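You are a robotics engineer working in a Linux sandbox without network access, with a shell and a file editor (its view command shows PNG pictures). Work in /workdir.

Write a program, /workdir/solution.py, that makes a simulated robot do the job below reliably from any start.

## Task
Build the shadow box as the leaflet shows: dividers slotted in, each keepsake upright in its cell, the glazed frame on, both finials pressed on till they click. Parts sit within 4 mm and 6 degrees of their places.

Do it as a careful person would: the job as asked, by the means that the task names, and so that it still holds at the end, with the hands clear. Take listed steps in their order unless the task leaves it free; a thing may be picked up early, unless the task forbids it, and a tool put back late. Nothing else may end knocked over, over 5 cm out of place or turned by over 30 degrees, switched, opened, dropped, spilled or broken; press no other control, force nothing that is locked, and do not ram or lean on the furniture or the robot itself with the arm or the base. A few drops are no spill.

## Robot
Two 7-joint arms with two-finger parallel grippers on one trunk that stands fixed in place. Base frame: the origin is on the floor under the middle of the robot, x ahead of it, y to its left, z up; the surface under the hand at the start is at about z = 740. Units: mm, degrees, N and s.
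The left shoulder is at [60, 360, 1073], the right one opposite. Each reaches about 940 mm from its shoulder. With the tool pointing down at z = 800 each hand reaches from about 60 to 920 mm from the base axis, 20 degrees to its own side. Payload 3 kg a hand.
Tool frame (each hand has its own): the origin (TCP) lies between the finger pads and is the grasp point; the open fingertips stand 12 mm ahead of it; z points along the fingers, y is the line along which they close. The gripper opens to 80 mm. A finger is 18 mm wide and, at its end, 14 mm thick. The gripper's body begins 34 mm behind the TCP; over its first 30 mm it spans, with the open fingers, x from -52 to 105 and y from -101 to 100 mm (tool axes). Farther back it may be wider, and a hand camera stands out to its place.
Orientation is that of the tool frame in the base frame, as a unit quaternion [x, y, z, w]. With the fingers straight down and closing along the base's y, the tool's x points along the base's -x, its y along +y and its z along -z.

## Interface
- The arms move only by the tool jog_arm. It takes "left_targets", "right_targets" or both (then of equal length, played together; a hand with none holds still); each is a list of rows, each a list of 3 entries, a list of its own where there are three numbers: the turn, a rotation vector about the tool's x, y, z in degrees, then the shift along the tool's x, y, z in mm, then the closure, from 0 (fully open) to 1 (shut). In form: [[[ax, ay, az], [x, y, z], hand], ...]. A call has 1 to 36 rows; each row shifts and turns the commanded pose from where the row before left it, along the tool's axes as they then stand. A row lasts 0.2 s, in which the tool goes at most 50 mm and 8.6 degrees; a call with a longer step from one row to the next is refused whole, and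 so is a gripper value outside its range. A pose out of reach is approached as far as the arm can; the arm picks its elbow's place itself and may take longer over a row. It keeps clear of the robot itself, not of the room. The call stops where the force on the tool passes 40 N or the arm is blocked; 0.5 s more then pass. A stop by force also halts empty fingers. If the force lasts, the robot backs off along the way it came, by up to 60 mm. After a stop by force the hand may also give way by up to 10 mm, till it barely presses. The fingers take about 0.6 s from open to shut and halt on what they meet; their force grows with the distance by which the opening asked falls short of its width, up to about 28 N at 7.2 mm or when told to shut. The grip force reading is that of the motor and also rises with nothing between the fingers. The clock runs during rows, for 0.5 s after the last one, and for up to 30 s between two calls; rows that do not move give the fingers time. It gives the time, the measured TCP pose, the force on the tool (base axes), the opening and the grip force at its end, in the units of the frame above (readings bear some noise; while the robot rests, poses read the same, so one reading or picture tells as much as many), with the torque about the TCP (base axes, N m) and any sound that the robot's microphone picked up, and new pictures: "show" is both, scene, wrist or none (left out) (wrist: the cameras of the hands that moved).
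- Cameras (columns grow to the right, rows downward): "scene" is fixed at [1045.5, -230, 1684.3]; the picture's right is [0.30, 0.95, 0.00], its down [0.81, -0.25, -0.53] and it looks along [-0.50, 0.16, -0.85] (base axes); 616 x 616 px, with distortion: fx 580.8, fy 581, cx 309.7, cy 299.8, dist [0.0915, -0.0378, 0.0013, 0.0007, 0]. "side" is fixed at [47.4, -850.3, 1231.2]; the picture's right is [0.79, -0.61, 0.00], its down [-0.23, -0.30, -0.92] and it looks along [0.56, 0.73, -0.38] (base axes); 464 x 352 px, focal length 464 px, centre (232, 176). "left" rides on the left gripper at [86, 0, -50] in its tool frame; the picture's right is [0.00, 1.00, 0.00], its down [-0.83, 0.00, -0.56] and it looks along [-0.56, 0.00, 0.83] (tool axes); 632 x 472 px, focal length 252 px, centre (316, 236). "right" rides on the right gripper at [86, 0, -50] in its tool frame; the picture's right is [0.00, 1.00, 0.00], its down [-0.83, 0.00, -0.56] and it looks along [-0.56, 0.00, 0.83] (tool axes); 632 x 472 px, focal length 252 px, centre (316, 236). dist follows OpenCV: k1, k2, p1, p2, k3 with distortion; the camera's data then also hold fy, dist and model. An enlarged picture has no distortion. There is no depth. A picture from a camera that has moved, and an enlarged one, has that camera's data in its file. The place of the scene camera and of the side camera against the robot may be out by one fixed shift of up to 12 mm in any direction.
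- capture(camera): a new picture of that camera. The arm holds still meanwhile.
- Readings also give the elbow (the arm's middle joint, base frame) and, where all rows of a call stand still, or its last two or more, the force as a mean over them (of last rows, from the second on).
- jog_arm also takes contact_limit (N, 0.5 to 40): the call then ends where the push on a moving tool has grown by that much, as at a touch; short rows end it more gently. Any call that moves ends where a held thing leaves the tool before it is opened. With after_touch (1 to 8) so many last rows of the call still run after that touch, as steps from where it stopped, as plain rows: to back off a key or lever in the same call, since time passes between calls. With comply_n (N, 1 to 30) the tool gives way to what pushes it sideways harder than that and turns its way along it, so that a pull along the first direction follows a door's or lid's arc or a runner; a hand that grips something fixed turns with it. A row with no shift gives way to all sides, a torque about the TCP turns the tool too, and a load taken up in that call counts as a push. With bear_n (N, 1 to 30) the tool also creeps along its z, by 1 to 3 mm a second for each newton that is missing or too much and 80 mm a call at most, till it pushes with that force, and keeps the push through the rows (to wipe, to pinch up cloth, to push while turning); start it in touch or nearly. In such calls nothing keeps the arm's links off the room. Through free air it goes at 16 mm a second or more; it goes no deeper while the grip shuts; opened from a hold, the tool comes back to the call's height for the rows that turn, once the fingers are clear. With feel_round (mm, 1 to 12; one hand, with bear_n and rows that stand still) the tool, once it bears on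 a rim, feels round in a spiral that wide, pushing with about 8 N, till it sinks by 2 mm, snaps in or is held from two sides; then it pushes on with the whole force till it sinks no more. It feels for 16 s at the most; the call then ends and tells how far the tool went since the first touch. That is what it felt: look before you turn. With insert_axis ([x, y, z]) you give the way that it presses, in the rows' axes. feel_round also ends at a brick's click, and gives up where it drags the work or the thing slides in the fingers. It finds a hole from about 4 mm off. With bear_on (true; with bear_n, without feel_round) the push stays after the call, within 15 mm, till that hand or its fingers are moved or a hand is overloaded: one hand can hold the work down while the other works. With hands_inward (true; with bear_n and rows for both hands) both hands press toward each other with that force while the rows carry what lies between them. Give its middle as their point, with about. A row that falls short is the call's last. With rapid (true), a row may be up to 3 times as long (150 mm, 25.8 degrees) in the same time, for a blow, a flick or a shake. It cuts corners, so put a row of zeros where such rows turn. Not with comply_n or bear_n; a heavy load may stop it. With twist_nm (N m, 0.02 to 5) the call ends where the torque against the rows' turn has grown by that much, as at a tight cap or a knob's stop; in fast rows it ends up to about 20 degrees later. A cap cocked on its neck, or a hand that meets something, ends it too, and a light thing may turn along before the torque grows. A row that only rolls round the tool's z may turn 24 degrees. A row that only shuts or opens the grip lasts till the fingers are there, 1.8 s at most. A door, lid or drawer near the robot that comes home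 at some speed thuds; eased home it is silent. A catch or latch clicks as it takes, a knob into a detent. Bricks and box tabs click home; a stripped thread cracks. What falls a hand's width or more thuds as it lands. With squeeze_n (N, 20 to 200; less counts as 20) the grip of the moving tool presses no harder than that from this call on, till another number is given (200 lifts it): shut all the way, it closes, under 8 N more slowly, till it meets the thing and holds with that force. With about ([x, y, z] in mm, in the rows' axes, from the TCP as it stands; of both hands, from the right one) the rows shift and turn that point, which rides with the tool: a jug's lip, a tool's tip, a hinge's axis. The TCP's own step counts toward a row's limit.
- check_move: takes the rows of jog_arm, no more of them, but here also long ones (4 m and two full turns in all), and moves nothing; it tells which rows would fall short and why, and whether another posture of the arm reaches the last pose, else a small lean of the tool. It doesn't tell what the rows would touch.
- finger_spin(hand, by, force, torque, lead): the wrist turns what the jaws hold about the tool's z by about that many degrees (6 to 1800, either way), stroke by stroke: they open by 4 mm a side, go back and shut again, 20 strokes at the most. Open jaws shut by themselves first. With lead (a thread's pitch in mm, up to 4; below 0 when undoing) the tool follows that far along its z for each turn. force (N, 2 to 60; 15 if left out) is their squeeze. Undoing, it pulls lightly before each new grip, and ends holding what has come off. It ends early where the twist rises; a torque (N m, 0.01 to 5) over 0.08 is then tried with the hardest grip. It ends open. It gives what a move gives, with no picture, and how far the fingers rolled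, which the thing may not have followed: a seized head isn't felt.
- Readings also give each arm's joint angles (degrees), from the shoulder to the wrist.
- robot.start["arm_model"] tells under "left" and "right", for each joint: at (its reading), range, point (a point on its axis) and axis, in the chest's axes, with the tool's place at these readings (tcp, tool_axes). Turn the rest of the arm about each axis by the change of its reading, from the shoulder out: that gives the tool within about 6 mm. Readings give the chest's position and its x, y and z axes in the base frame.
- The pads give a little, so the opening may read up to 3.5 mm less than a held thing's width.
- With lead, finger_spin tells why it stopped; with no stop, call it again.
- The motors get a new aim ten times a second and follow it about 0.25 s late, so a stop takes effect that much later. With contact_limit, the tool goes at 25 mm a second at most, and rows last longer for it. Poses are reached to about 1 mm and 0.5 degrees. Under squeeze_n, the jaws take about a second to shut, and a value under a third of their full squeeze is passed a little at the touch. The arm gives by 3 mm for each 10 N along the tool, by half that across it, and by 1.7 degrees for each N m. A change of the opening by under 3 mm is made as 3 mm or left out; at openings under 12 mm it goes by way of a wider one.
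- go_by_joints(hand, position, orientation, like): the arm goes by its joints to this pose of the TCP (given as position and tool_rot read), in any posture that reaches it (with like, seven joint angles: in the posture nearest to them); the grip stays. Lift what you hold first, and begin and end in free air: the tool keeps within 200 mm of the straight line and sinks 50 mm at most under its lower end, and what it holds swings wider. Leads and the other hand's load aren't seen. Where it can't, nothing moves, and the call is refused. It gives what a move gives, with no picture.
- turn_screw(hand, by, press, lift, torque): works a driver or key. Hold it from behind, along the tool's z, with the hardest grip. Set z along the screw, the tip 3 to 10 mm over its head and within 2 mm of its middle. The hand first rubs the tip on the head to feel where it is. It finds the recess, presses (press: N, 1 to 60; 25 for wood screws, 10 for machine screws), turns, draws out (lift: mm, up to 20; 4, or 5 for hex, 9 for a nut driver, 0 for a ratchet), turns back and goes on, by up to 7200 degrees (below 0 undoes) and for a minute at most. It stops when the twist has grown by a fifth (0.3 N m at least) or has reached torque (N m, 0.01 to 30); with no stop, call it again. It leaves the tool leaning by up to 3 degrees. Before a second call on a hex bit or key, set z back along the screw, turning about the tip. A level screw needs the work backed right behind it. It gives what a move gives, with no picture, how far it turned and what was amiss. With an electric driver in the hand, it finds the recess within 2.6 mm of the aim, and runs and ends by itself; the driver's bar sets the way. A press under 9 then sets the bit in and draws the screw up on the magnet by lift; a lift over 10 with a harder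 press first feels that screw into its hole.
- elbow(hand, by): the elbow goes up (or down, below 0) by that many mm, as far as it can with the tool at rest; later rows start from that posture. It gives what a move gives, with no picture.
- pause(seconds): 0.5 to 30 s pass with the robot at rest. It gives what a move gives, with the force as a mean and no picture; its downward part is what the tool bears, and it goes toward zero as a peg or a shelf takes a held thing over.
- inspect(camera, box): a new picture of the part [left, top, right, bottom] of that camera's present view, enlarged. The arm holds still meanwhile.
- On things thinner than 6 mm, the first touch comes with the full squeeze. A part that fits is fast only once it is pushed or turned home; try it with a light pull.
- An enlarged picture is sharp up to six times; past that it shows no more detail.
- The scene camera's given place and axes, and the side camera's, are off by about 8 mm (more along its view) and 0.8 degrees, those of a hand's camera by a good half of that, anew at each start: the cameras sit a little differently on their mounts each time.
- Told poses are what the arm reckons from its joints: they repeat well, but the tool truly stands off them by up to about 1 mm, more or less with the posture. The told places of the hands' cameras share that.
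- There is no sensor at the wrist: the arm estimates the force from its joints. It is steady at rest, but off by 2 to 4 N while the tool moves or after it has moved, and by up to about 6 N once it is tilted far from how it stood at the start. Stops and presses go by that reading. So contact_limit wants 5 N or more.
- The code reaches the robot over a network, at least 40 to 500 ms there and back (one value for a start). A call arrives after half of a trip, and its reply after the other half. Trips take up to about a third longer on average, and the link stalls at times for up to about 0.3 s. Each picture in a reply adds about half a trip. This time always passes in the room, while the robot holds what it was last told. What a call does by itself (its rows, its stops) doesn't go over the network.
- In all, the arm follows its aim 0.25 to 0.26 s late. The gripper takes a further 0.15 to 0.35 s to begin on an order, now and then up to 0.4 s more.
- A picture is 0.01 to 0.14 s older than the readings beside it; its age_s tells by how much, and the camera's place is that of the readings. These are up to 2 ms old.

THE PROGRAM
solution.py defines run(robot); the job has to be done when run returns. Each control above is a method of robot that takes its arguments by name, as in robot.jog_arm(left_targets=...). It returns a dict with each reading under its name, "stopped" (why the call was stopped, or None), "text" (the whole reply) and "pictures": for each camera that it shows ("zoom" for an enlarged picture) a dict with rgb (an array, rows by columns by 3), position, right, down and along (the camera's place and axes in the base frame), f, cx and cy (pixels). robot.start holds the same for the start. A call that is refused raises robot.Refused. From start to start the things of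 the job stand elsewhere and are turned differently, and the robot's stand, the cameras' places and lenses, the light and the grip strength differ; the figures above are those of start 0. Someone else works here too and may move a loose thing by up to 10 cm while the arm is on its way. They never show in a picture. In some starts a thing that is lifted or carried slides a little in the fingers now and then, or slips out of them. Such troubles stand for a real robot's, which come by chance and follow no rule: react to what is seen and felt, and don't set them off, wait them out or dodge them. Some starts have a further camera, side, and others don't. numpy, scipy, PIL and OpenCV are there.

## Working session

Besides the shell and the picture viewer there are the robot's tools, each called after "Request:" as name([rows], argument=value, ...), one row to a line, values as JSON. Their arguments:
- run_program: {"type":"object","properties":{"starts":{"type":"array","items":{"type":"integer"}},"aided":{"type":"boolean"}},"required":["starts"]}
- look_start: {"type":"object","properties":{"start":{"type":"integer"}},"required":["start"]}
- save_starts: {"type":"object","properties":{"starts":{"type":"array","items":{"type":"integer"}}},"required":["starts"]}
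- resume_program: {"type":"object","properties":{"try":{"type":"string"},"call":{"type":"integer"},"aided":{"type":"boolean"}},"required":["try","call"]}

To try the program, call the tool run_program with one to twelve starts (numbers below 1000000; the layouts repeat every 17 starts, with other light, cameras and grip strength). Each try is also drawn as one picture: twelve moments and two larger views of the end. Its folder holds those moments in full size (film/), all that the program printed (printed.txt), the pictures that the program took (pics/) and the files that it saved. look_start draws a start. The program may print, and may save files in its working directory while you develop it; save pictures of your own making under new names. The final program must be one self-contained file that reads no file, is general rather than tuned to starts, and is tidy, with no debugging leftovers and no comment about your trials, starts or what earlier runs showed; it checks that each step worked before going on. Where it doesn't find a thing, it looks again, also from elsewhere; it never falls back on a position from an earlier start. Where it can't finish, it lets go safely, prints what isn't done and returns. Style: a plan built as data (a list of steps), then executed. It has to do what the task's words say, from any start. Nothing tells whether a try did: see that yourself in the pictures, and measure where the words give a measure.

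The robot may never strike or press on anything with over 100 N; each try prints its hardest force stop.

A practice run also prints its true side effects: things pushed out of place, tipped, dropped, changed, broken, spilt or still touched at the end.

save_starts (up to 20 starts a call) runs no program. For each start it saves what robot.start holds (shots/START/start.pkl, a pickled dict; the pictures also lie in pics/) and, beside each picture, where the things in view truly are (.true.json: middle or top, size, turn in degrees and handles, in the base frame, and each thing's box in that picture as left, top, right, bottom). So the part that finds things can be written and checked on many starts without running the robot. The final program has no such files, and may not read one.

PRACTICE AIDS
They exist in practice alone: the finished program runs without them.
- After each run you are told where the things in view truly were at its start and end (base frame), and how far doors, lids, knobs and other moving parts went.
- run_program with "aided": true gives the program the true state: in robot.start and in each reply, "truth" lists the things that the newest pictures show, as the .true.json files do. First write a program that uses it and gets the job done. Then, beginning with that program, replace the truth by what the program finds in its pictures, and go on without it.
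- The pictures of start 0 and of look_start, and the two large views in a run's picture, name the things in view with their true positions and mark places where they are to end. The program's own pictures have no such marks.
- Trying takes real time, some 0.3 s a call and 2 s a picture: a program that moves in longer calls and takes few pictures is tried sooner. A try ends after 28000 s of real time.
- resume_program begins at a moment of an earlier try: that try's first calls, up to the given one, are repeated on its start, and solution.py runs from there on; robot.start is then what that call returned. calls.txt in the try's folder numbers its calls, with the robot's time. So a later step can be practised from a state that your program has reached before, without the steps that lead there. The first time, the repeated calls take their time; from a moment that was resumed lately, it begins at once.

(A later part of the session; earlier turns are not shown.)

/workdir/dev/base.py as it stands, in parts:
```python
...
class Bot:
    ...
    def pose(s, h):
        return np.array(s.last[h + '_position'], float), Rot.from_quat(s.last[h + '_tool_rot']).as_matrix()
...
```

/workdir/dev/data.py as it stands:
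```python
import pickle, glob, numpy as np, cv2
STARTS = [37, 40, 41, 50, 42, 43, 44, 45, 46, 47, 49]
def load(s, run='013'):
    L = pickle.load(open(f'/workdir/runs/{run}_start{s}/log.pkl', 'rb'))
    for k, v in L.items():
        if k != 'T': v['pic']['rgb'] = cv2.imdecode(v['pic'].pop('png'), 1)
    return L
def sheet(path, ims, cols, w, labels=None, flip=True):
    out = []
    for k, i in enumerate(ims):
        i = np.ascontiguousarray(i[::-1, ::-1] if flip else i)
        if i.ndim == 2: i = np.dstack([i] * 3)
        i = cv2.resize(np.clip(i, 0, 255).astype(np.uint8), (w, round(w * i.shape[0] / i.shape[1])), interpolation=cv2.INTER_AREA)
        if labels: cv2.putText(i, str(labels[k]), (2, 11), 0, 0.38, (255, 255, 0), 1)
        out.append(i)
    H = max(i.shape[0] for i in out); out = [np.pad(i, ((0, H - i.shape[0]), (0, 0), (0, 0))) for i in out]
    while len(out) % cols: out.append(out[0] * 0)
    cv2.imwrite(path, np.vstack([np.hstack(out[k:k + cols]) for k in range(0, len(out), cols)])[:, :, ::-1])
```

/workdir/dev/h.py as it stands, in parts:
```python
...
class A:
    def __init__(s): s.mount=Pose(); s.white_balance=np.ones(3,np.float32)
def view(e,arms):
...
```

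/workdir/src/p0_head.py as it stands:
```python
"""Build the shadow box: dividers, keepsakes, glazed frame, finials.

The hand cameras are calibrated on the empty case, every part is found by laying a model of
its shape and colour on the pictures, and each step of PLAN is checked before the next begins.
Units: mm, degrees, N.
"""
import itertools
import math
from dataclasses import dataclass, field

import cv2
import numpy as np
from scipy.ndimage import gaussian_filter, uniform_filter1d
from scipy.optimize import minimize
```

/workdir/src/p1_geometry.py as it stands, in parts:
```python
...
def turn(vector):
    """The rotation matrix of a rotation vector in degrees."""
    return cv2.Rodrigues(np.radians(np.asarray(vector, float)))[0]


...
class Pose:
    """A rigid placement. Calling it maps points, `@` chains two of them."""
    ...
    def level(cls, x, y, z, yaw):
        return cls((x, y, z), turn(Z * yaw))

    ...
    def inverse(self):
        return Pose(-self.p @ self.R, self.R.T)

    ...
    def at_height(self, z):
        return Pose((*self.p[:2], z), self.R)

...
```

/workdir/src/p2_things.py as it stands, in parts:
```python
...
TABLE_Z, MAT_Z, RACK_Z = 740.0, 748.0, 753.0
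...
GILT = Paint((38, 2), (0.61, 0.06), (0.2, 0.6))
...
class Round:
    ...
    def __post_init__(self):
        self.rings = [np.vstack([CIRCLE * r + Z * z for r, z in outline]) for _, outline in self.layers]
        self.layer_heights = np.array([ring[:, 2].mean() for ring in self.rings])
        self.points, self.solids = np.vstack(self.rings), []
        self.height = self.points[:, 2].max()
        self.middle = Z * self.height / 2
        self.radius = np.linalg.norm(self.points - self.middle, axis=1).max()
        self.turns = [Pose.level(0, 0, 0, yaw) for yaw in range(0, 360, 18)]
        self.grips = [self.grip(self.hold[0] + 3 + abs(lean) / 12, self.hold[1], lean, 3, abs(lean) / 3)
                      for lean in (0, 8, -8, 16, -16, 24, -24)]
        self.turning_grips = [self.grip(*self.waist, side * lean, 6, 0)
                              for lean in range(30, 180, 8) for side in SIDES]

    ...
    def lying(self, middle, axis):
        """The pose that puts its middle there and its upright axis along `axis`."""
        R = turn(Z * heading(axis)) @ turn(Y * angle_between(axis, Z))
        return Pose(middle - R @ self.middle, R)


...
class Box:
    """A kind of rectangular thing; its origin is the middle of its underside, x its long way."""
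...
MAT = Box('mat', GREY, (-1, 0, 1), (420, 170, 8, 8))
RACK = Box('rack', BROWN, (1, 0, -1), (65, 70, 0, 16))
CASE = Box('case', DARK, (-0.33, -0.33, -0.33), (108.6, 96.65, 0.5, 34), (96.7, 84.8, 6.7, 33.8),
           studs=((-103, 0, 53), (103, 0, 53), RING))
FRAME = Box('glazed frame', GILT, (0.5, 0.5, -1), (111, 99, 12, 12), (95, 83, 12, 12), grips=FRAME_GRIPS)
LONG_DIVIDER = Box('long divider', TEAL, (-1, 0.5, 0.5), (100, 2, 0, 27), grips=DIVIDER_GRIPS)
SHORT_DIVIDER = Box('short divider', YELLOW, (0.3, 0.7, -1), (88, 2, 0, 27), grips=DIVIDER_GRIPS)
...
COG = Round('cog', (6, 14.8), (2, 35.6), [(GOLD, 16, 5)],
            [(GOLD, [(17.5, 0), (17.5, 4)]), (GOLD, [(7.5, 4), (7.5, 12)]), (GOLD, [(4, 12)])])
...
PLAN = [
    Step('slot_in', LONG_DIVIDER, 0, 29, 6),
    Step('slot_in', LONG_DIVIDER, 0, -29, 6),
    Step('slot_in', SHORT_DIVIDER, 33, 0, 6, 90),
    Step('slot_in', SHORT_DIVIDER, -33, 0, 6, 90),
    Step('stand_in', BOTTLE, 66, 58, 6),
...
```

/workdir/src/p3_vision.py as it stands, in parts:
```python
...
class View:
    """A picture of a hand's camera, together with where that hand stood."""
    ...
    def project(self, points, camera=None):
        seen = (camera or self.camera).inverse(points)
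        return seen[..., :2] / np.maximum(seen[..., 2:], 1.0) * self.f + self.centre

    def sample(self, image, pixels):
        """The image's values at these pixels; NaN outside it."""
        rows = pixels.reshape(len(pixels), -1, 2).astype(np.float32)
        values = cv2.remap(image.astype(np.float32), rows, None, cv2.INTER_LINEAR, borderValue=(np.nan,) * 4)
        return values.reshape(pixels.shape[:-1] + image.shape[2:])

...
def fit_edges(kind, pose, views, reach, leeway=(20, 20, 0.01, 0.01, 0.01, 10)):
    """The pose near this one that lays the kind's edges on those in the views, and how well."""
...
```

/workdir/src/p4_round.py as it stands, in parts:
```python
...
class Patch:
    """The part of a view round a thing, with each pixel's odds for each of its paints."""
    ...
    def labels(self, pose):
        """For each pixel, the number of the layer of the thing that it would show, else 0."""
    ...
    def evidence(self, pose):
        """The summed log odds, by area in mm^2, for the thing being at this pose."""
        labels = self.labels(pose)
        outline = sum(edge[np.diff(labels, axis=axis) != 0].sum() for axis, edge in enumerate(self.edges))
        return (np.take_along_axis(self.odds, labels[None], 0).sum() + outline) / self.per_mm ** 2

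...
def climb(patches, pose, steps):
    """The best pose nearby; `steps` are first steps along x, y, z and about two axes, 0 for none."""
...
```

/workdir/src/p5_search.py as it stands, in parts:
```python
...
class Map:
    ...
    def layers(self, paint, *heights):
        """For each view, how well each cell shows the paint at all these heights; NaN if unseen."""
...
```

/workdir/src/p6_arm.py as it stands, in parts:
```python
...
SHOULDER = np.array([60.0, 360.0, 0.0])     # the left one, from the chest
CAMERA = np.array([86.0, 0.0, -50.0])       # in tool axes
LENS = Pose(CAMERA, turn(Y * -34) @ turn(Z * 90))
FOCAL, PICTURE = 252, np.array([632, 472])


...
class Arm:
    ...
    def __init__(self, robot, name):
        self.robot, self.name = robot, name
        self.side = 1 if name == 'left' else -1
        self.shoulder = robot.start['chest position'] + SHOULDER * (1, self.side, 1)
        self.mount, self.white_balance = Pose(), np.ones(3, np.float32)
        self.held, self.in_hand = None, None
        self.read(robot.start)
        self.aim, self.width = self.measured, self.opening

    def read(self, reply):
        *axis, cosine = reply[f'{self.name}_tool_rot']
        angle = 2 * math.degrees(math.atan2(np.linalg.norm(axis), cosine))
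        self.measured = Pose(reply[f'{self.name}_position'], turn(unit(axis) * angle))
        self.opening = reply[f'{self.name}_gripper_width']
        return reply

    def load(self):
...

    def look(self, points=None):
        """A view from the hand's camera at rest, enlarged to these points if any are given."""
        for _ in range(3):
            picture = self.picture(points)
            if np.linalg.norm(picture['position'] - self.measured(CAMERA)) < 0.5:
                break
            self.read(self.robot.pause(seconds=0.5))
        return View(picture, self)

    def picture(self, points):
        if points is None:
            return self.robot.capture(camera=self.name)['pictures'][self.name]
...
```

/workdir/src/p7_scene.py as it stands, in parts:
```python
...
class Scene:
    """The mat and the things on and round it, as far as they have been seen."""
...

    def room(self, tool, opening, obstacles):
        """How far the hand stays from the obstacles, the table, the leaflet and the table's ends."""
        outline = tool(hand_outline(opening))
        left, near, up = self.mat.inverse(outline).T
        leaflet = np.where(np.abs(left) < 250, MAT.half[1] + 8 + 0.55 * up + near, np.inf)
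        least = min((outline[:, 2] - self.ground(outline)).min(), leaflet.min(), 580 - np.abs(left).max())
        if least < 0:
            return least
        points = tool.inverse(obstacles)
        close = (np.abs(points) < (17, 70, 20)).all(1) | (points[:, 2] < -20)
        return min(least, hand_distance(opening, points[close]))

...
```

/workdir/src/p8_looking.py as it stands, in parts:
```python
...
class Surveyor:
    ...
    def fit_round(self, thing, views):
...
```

View /workdir/view/a.png

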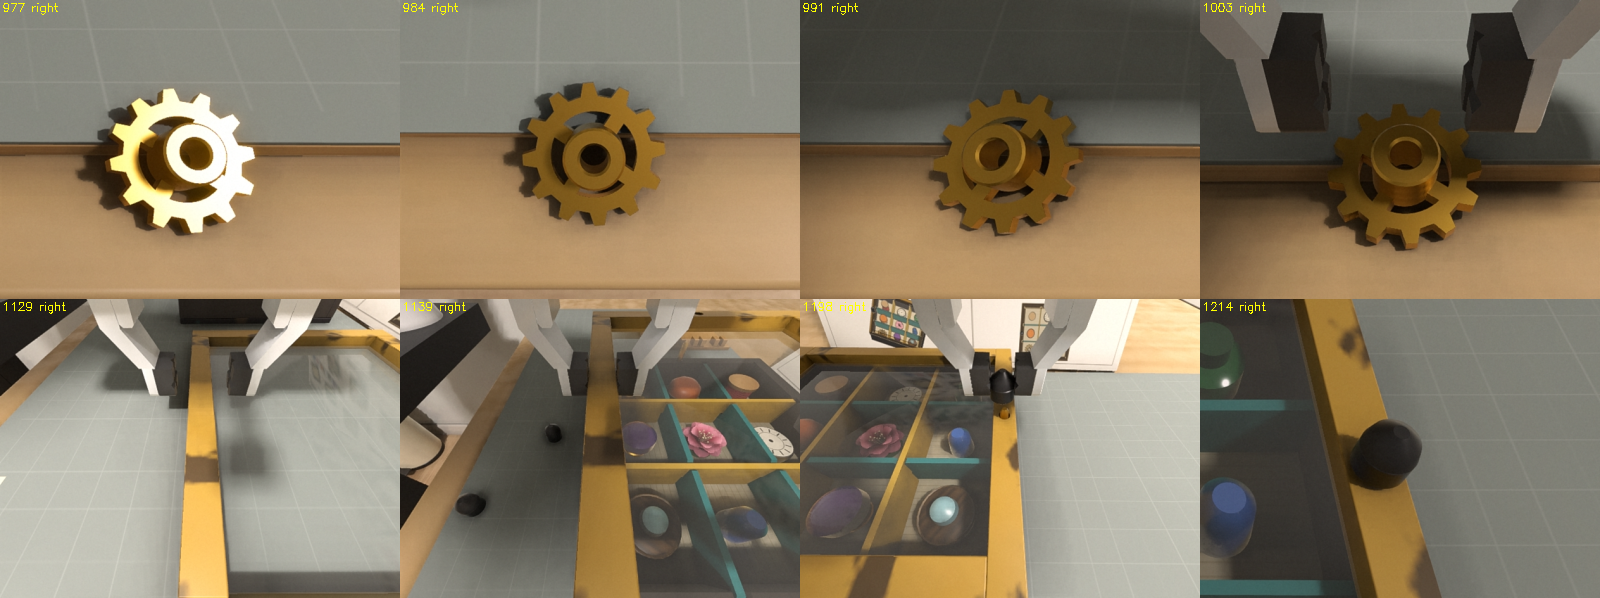

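```bash
cd /workdir && sed -i 's/    def __init__(s): s.mount=Pose(); s.white_balance=np.ones(3,np.float32)/&\n    def load(s): return []/' dev/h.py && time python dev/t_r.py; head -c 1500 truth_all.txt
```

```text
bottle 7 tilt [0. 0. 1. 0. 1. 0. 0.] xy 1.0 z 0.7 0.2 gain0.004 like 2.8 1.1s
   40 118 113 [-0.   0.6 -1.1]   46 28 29 [ 0.4 -0.5  0.7]   49 22 22 [ 0.2 -0.3  0.1]   50 26 26 [ 0.4 -0.   1.1]
face 9 tilt [2. 1. 2. 2. 3. 2. 2. 2. 2.] xy 1.2 z 0.3 0.4 gain0.035 like 2.1 1.4s
   40 19 16 [ 1.   0.2 -0.9]   41 25 25 [ 0.3  0.2 -1. ]
reel 6 tilt [0. 0. 0. 0. 0. 0.] xy 1.0 z 0.5 0.1 gain0.003 like 2.6 1.5s
   41 18 18 [0.4 0.1 0.1]   42 28 28 [ 1.  -0.1 -0.9]   44 23 22 [ 0.3 -0.6  0.2]   45 25 24 [0.8 0.5 0.4]   47 28 28 [ 0.4 -0.5 -0.3]
thimble 10 tilt [1. 0. 0. 1. 1. 2. 1. 1. 1. 2.] xy 0.9 z -0.2 0.4 gain0.010 like 2.5 0.9s
   41 96 95 [ 0.4  0.6 -0.5]
rose 9 tilt [3. 7. 5. 6. 1. 3. 4. 1. 5.] xy 1.2 z -0.2 0.5 gain0.007 like 2.6 1.1s
   40 31 34 [0.4 1.  1.4]   47 26 28 [-0.8 -0.4  0.3]
toadstool 10 tilt [2. 3. 0. 2. 1. 2. 3. 0. 0. 1.] xy 1.2 z 0.2 0.3 gain0.008 like 2.8 1.5s
   50 180 179 [ 0.4 -0.4 -0.7]
nest 10 tilt [1. 1. 2. 1. 0. 0. 1. 2. 0. 2.] xy 1.0 z -0.3 0.4 gain0.011 like 1.6 1.5s
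   47 22 21 [ 0.2 -0.3 -0.4]
knob 10 tilt [0. 4. 0. 0. 0. 0. 1. 0. 3. 0.] xy 1.0 z 0.6 0.2 gain0.017 like 2.7 1.3s
   49 23 21 [ 0.2 -0.6 -0.3]
cog 8 tilt [5. 5. 2. 2. 2. 5. 5. 5.] xy 0.9 z -0.2 0.5 gain0.018 like 2.2 1.4s
   42 14 8 [ 3.1  1.8 -1.4]   44 17 10 [ 1.8  1.6 -1.4]   50 23 9 [ 2.5  1.6 -0.9]
finial 11 tilt [ 5.  2.  3.  3. 10. 30.  1.  3.  5.  2.  3.] xy 1.2 z 0.6 0.4 gain0.069 like 2.3 0.9s
== start 0 [628.8, 279.5, 995.9] [619.3, -308.2, 1024.3] [-0.001, 1.0, 0.0, 0.0] [-0.1, -0.0, 1072.9] [1.0, 0.0004, 0.0] ['scene', 'right', 'left', 'side'] [1045.5 -230.  1684.3]
    black finial             [565.0, -189.0, 756.0] [15.0, 15.0, 17.0] 158.0 0 [748.0, 765.0] {}
    blue thimble             [466.0, 247.0, 759.0] [21.0, 21.0, 22.0] 77.0 0 [748.0, 770.0] {}
    glazed gold frame        [601.0, -415.0, 754.0] [222.0, 198.0, 12.0] 90.0 0 [748.0, 760.0] {}
    gold cog                 [421.0, -127.0, 751.0] [37.0, 37.0, 12.0] 123.0 15 [738.0, 763.0] {}
    long teal divider        [644.0, 220.0, 766.0] [200.0, 4.0, 27.0] -90.0 0 [753.0, 780.0] {}
    long teal divider        [678.0, 220.0, 766.0] [200.0, 4.0, 27.0] -90.0 0 [753.0, 780.0] {}
    orange toadstool         [552.0, 320.0, 761.0] [33.0, 33.0, 26.0] 178.0 0 [748.0, 774.0] {}
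    pink cast rose           [492.0, -105.0, 757.0] [33.0, 33.0, 18.0] 73.0 0 [748.0, 765.0] {}
    purple china knob        [441.0, -229.0, 759.0] [30.0, 30.0, 23.0] 149.0 0 [748.0, 771.0] {}
    red cotton reel          [448.0, 124.0, 760.0] [28.0, 28.0, 25.0] -81.0 0 [748.0, 773.0] {}
    shadow box case          [650.0, -50.0, 774.0] [218.0, 213.0, 53.0] -90.0 0 [748.0, 801.0] {}
    short yellow divider     [712.0, 220.0, 766.0] [176.0, 4.0, 27.0] -90.0 0 [753.0, 780.0] {}
    short yellow divider     [746.0, 220.0, 766.0] [176.0, 4.0, 27.0] -90.0 0 [753.0, 780.0] {}
    small brown nest         [426.0, 45.0, 757.0] [38.0, 38.0, 24.
real	1m17.782s
user	2m20.482s
sys	0m2.148s
```

```bash
cd /workdir && python - <<'E'
import re
def sub(f,a,b,n=1):
    s=open(f).read(); assert s.count(a)>=1,(f,a); open(f,'w').write(s.replace(a,b) if n==0 else s.replace(a,b,n))
sub('src/p0_head.py','from dataclasses import dataclass, field','from dataclasses import dataclass')
# ---- arm
sub('src/p6_arm.py','''CAMERA = np.array([86.0, 0.0, -50.0])       # in tool axes
LENS = Pose(CAMERA, turn(Y * -34) @ turn(Z * 90))
FOCAL, PICTURE = 252, np.array([632, 472])
''','')
sub('src/p6_arm.py','''        self.held, self.in_hand = None, None
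        self.read(robot.start)
        self.aim, self.width = self.measured, self.opening
''','''        self.held, self.in_hand, self.clicks = None, None, 0
        self.read(robot.start)
        self.aim, self.width = self.measured, self.opening
        self.first_view = View(robot.start['pictures'][name], self)
        self.lens = self.measured.inverse @ self.first_view.told
''')
sub('src/p6_arm.py','''        self.opening = reply[f'{self.name}_gripper_width']
''','''        self.opening = reply[f'{self.name}_gripper_width']
        self.clicks += any(sound in str(reply.get('heard')) for sound in ('snap', 'click'))
''')
s=open('src/p6_arm.py').read(); i=s.index('    def look(self')
open('src/p6_arm.py','w').write(s[:i]+'''    def look(self, points=None):
        """A view from the hand's camera, enlarged to these points if any are given."""
        if points is None:
            return View(self.robot.capture(camera=self.name)['pictures'][self.name], self)
        whole = self.first_view.size
        pixels = np.clip(self.first_view.project(points, self.measured @ self.lens @ self.mount), 0, whole)
        size = whole * np.clip((np.ptp(pixels, axis=0) / whole).max(), 1 / 6, 1)
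        low = np.clip((pixels.min(0) + pixels.max(0) - size) / 2, 0, whole - size)
        box = [int(edge) for edge in (*low, *(low + size))]
        return View(self.robot.inspect(camera=self.name, box=box)['pictures']['zoom'], self)
''')
# ---- resting pose
sub('src/p7_scene.py','''    def room(self, tool''','''    def astride(self, kind, pose):
        """The pose of a round thing that stands here with its foot over the mat's edge; else None."""
        spot = self.mat.inverse(pose.p)
        beyond = np.abs(spot[:2]) - MAT.half
        if not 0.5 < beyond.max() < kind.foot - 1:
            return None
        outward = self.mat.R[:, beyond.argmax()] * np.sign(spot[beyond.argmax()])
        sine = MAT.height / (1.08 * beyond.max() + kind.foot)
        axis = outward * sine + Z * math.sqrt(1 - sine ** 2)
        return kind.lying(pose.at_height(TABLE_Z + kind.foot * sine).p + axis * kind.height / 2, axis)

    def room(self, tool''')
sub('src/p2_things.py','''        self.height = self.points[:, 2].max()
''','''        self.height, self.foot = self.points[:, 2].max(), self.layers[0][1][0][0]
''')
E
cat > dev/r.py <<'E'
"""replay helpers: views of a logged run"""
import sys, time, glob, pickle; sys.path.insert(0,'dev')
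from data import sheet
exec(''.join(open(n).read() for n in sorted(glob.glob('src/p*.py'))))
np.set_printoptions(suppress=True,precision=1,linewidth=200)
class A:
    def load(s): return s._load
KINDS={k.name:k for k in (MAT,RACK,CASE,FRAME,LONG_DIVIDER,SHORT_DIVIDER,*[s.kind for s in PLAN])}
_KEY = {'ink bottle': 'bottle', 'watch face': 'watch', 'cotton reel': 'reel', 'china knob': 'knob', 'glazed frame': 'frame', 'long divider': 'teal', 'short divider': 'yellow'}
class Run:
    def __init__(s,name):
        s.name=name; s.L=pickle.load(open(glob.glob(f'runs/{name}*/log.pkl')[0] if '_' not in name else f'runs/{name}/log.pkl','rb')); s.end=s.L['end']; s.rec={v['n']:v for v in s.L['views']}; s.fits=s.L['fits']
        s.arms={}
        for h,(p,R,wb) in s.end['arms'].items(): a=s.arms[h]=A(); a.mount=Pose(p,R); a.white_balance=wb; a.name=h
    def view(s,n):
        v=s.rec[n]; a=s.arms[v['hand']]; a.measured=Pose(*v['tool']); a.opening=v['opening']; a._load=v['load']
        p=dict(v['pic']); p['rgb']=cv2.imdecode(p['png'],1); return View(p,a)
    def scene(s,fit=None):
        sc=Scene(); sc.mat=Pose(*s.end['mat'])
        if fit and 'known' in fit:
            pool=[sc.case,sc.rack,*sc.parts]
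            for n,p,R in fit['known']:
                t=[t for t in pool if t.kind.name==n and t.pose is None][0]; t.pose=Pose(p,R)
        return sc
    def truth(s,n,kind,pose):
        ts=[t for t in s.rec[n]['truth'] or [] if _KEY.get(kind.name,kind.name) in t['name']]
        m=pose(kind.middle if kind is not CASE else (0,9.5,26.5))
        if not ts: return None,None
        t=min(ts,key=lambda t:np.linalg.norm(m-t['centre'])); return m-t['centre'],t
def draw(p,pose):
    v=p.view; px=np.dstack(np.meshgrid(*[np.arange(p.SIZE)]*2))/p.zoom+p.origin
    im=np.nan_to_num(v.sample(v.rgb,px)); lab=p.labels(pose).astype(np.float32)
    e=(lab!=np.roll(lab,1,0))|(lab!=np.roll(lab,1,1)); im[e]=(255,255,0); im[~p.seen]*=.5
    return im
E
cat > /tmp/t.py <<'E'
exec(open('dev/r.py').read())
R=Run('018_start1')
for f in R.fits:
    if f['kind']=='cog':
        vs=[R.view(n) for n in f['views']]; sc=R.scene(f); P=Pose(*f['start']); kind=COG
        ps=[Patch(v,kind,P,12,()) for v in vs]; F=fit_round(ps,P,12); ev=lambda F:sum(p.evidence(F) for p in ps)
        print(f['views'],F.tilt,R.truth(f['views'][0],kind,F)[0],ev(F),R.truth(f['views'][0],kind,F)[1]['tilt'])
        for i in range(2):
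            a=sc.astride(kind,F)
            if a: F=climb(ps,a,(1,1,0,0,0)); print('   ',F.tilt,R.truth(f['views'][0],kind,F)[0],ev(F))
E
python /tmp/t.py
```

```text
[977, 984, 991] 2.3281931908158646 [ 3.8  2.  -1.8] 6205.05949258373 20
    21.057211018794206 [ 1.1  1.7 -0.1] 5875.0049712929895
    20.48392877146505 [ 1.4  1.7 -0.3] 5915.222452631111
[1014, 1021, 1023] 3.953245213115857 [ 1.5  1.  -0.7] 6550.261293854106 18
    17.534594409876682 [ 1.  -0.6 -0. ] 6688.953665389931
    18.216982407868866 [ 1.  -0.4  0.2] 6689.870626226112
[1046, 1053, 1060] 8.581854131628141 [2.6 1.7 0.2] 6673.392930711538 17
    17.532798981481744 [ 1.8 -0.4 -0. ] 6589.417566103126
    18.071171005017074 [ 1.7 -0.4  0.1] 6573.245328321676
[1093, 1100, 1107] 4.043155092519691 [ 1.9 -0.1 -0.6] 6343.03635167157 0
```

```bash
cd /workdir && cat > dev/sub.py <<'E'
def sub(f,a,b,n=1):
    f='/workdir/'+f; s=open(f).read(); assert s.count(a)>=1,(f,a); open(f,'w').write(s.replace(a,b) if n==0 else s.replace(a,b,n))
def between(f,a,b,new):
    """replace from the start of a up to the start of b (None: end of file)"""
    f='/workdir/'+f; s=open(f).read(); i=s.index(a); j=s.index(b,i+1) if b else len(s); open(f,'w').write(s[:i]+new+s[j:])
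E
cat > /tmp/t.py <<'E'
exec(open('dev/r.py').read())
R=Run('018_start1')
import copy
for hz,o,i in ((12,(111,99),(95,83)),(11,(111,99),(95,83)),(12,(110.5,98.5),(94.5,82.5)),(12,(110.6,98.6),(95,83))):
    K=Box('glazed frame',GILT,(0.5,0.5,-1),(*o,hz,hz),(*i,hz,hz)); K.middle=Z*6; print(hz,o,i)
    for ns,P in (([1110,1117],Pose.level(611,-275,748,90)),([1155,1162],Pose.level(592,0,782,90))):
        F,q=fit_edges(K,P,[R.view(n) for n in ns],5,(20,20,5,2,4,10)); print('  ',ns,F.p,round(F.tilt,1),round(q,2))
    for n,P in ((1129,Pose.level(611.3,-275.3,748,90)),(1198,Pose.level(592,0,782,90)),(1281,Pose.level(591,0,782,90))):
        F,q=fit_edges(K,P,[R.view(n)],5,(1,1,.01,.01,.01,.5)); print('  ',n,F.p,round(F.yaw,1),round(q,2))
E
python /tmp/t.py
```

```text
12 (111, 99) (95, 83)
   [1110, 1117] [ 611.4 -275.4  746.9] 0.2 0.91
   [1155, 1162] [592.6  -0.1 781.1] 0.1 0.9
   1129 [ 610.9 -275.3  748. ] 90.1 0.85
   1198 [592.3  -0.  782. ] 90.1 0.63
   1281 [590.8  -0.4 782. ] 90.0 0.44
11 (111, 99) (95, 83)
   [1110, 1117] [ 611.4 -275.4  747.8] 0.2 0.91
   [1155, 1162] [592.6  -0.1 782.1] 0.1 0.89
   1129 [ 610.9 -275.3  748. ] 90.0 0.7
   1198 [592.4  -0.1 782. ] 90.1 0.93
   1281 [591.1  -0.2 782. ] 90.0 0.01
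12 (110.5, 98.5) (94.5, 82.5)
   [1110, 1117] [ 611.4 -275.3  747.9] 0.2 0.81
   [1155, 1162] [592.7  -0.6 781.9] 0.5 0.74
   1129 [ 610.6 -275.2  748. ] 90.1 0.7
   1198 [591.9  -0.4 782. ] 90.1 0.85
   1281 [591.1  -0.2 782. ] 90.0 0.38
12 (110.6, 98.6) (95, 83)
   [1110, 1117] [ 611.3 -275.3  747.4] 0.1 0.95
   [1155, 1162] [592.6  -0.4 781.4] 0.4 0.87
   1129 [ 610.7 -275.3  748. ] 90.1 0.89
   1198 [592.2  -0.2 782. ] 90.2 0.66
   1281 [590.9  -0.3 782. ] 90.0 0.36
```

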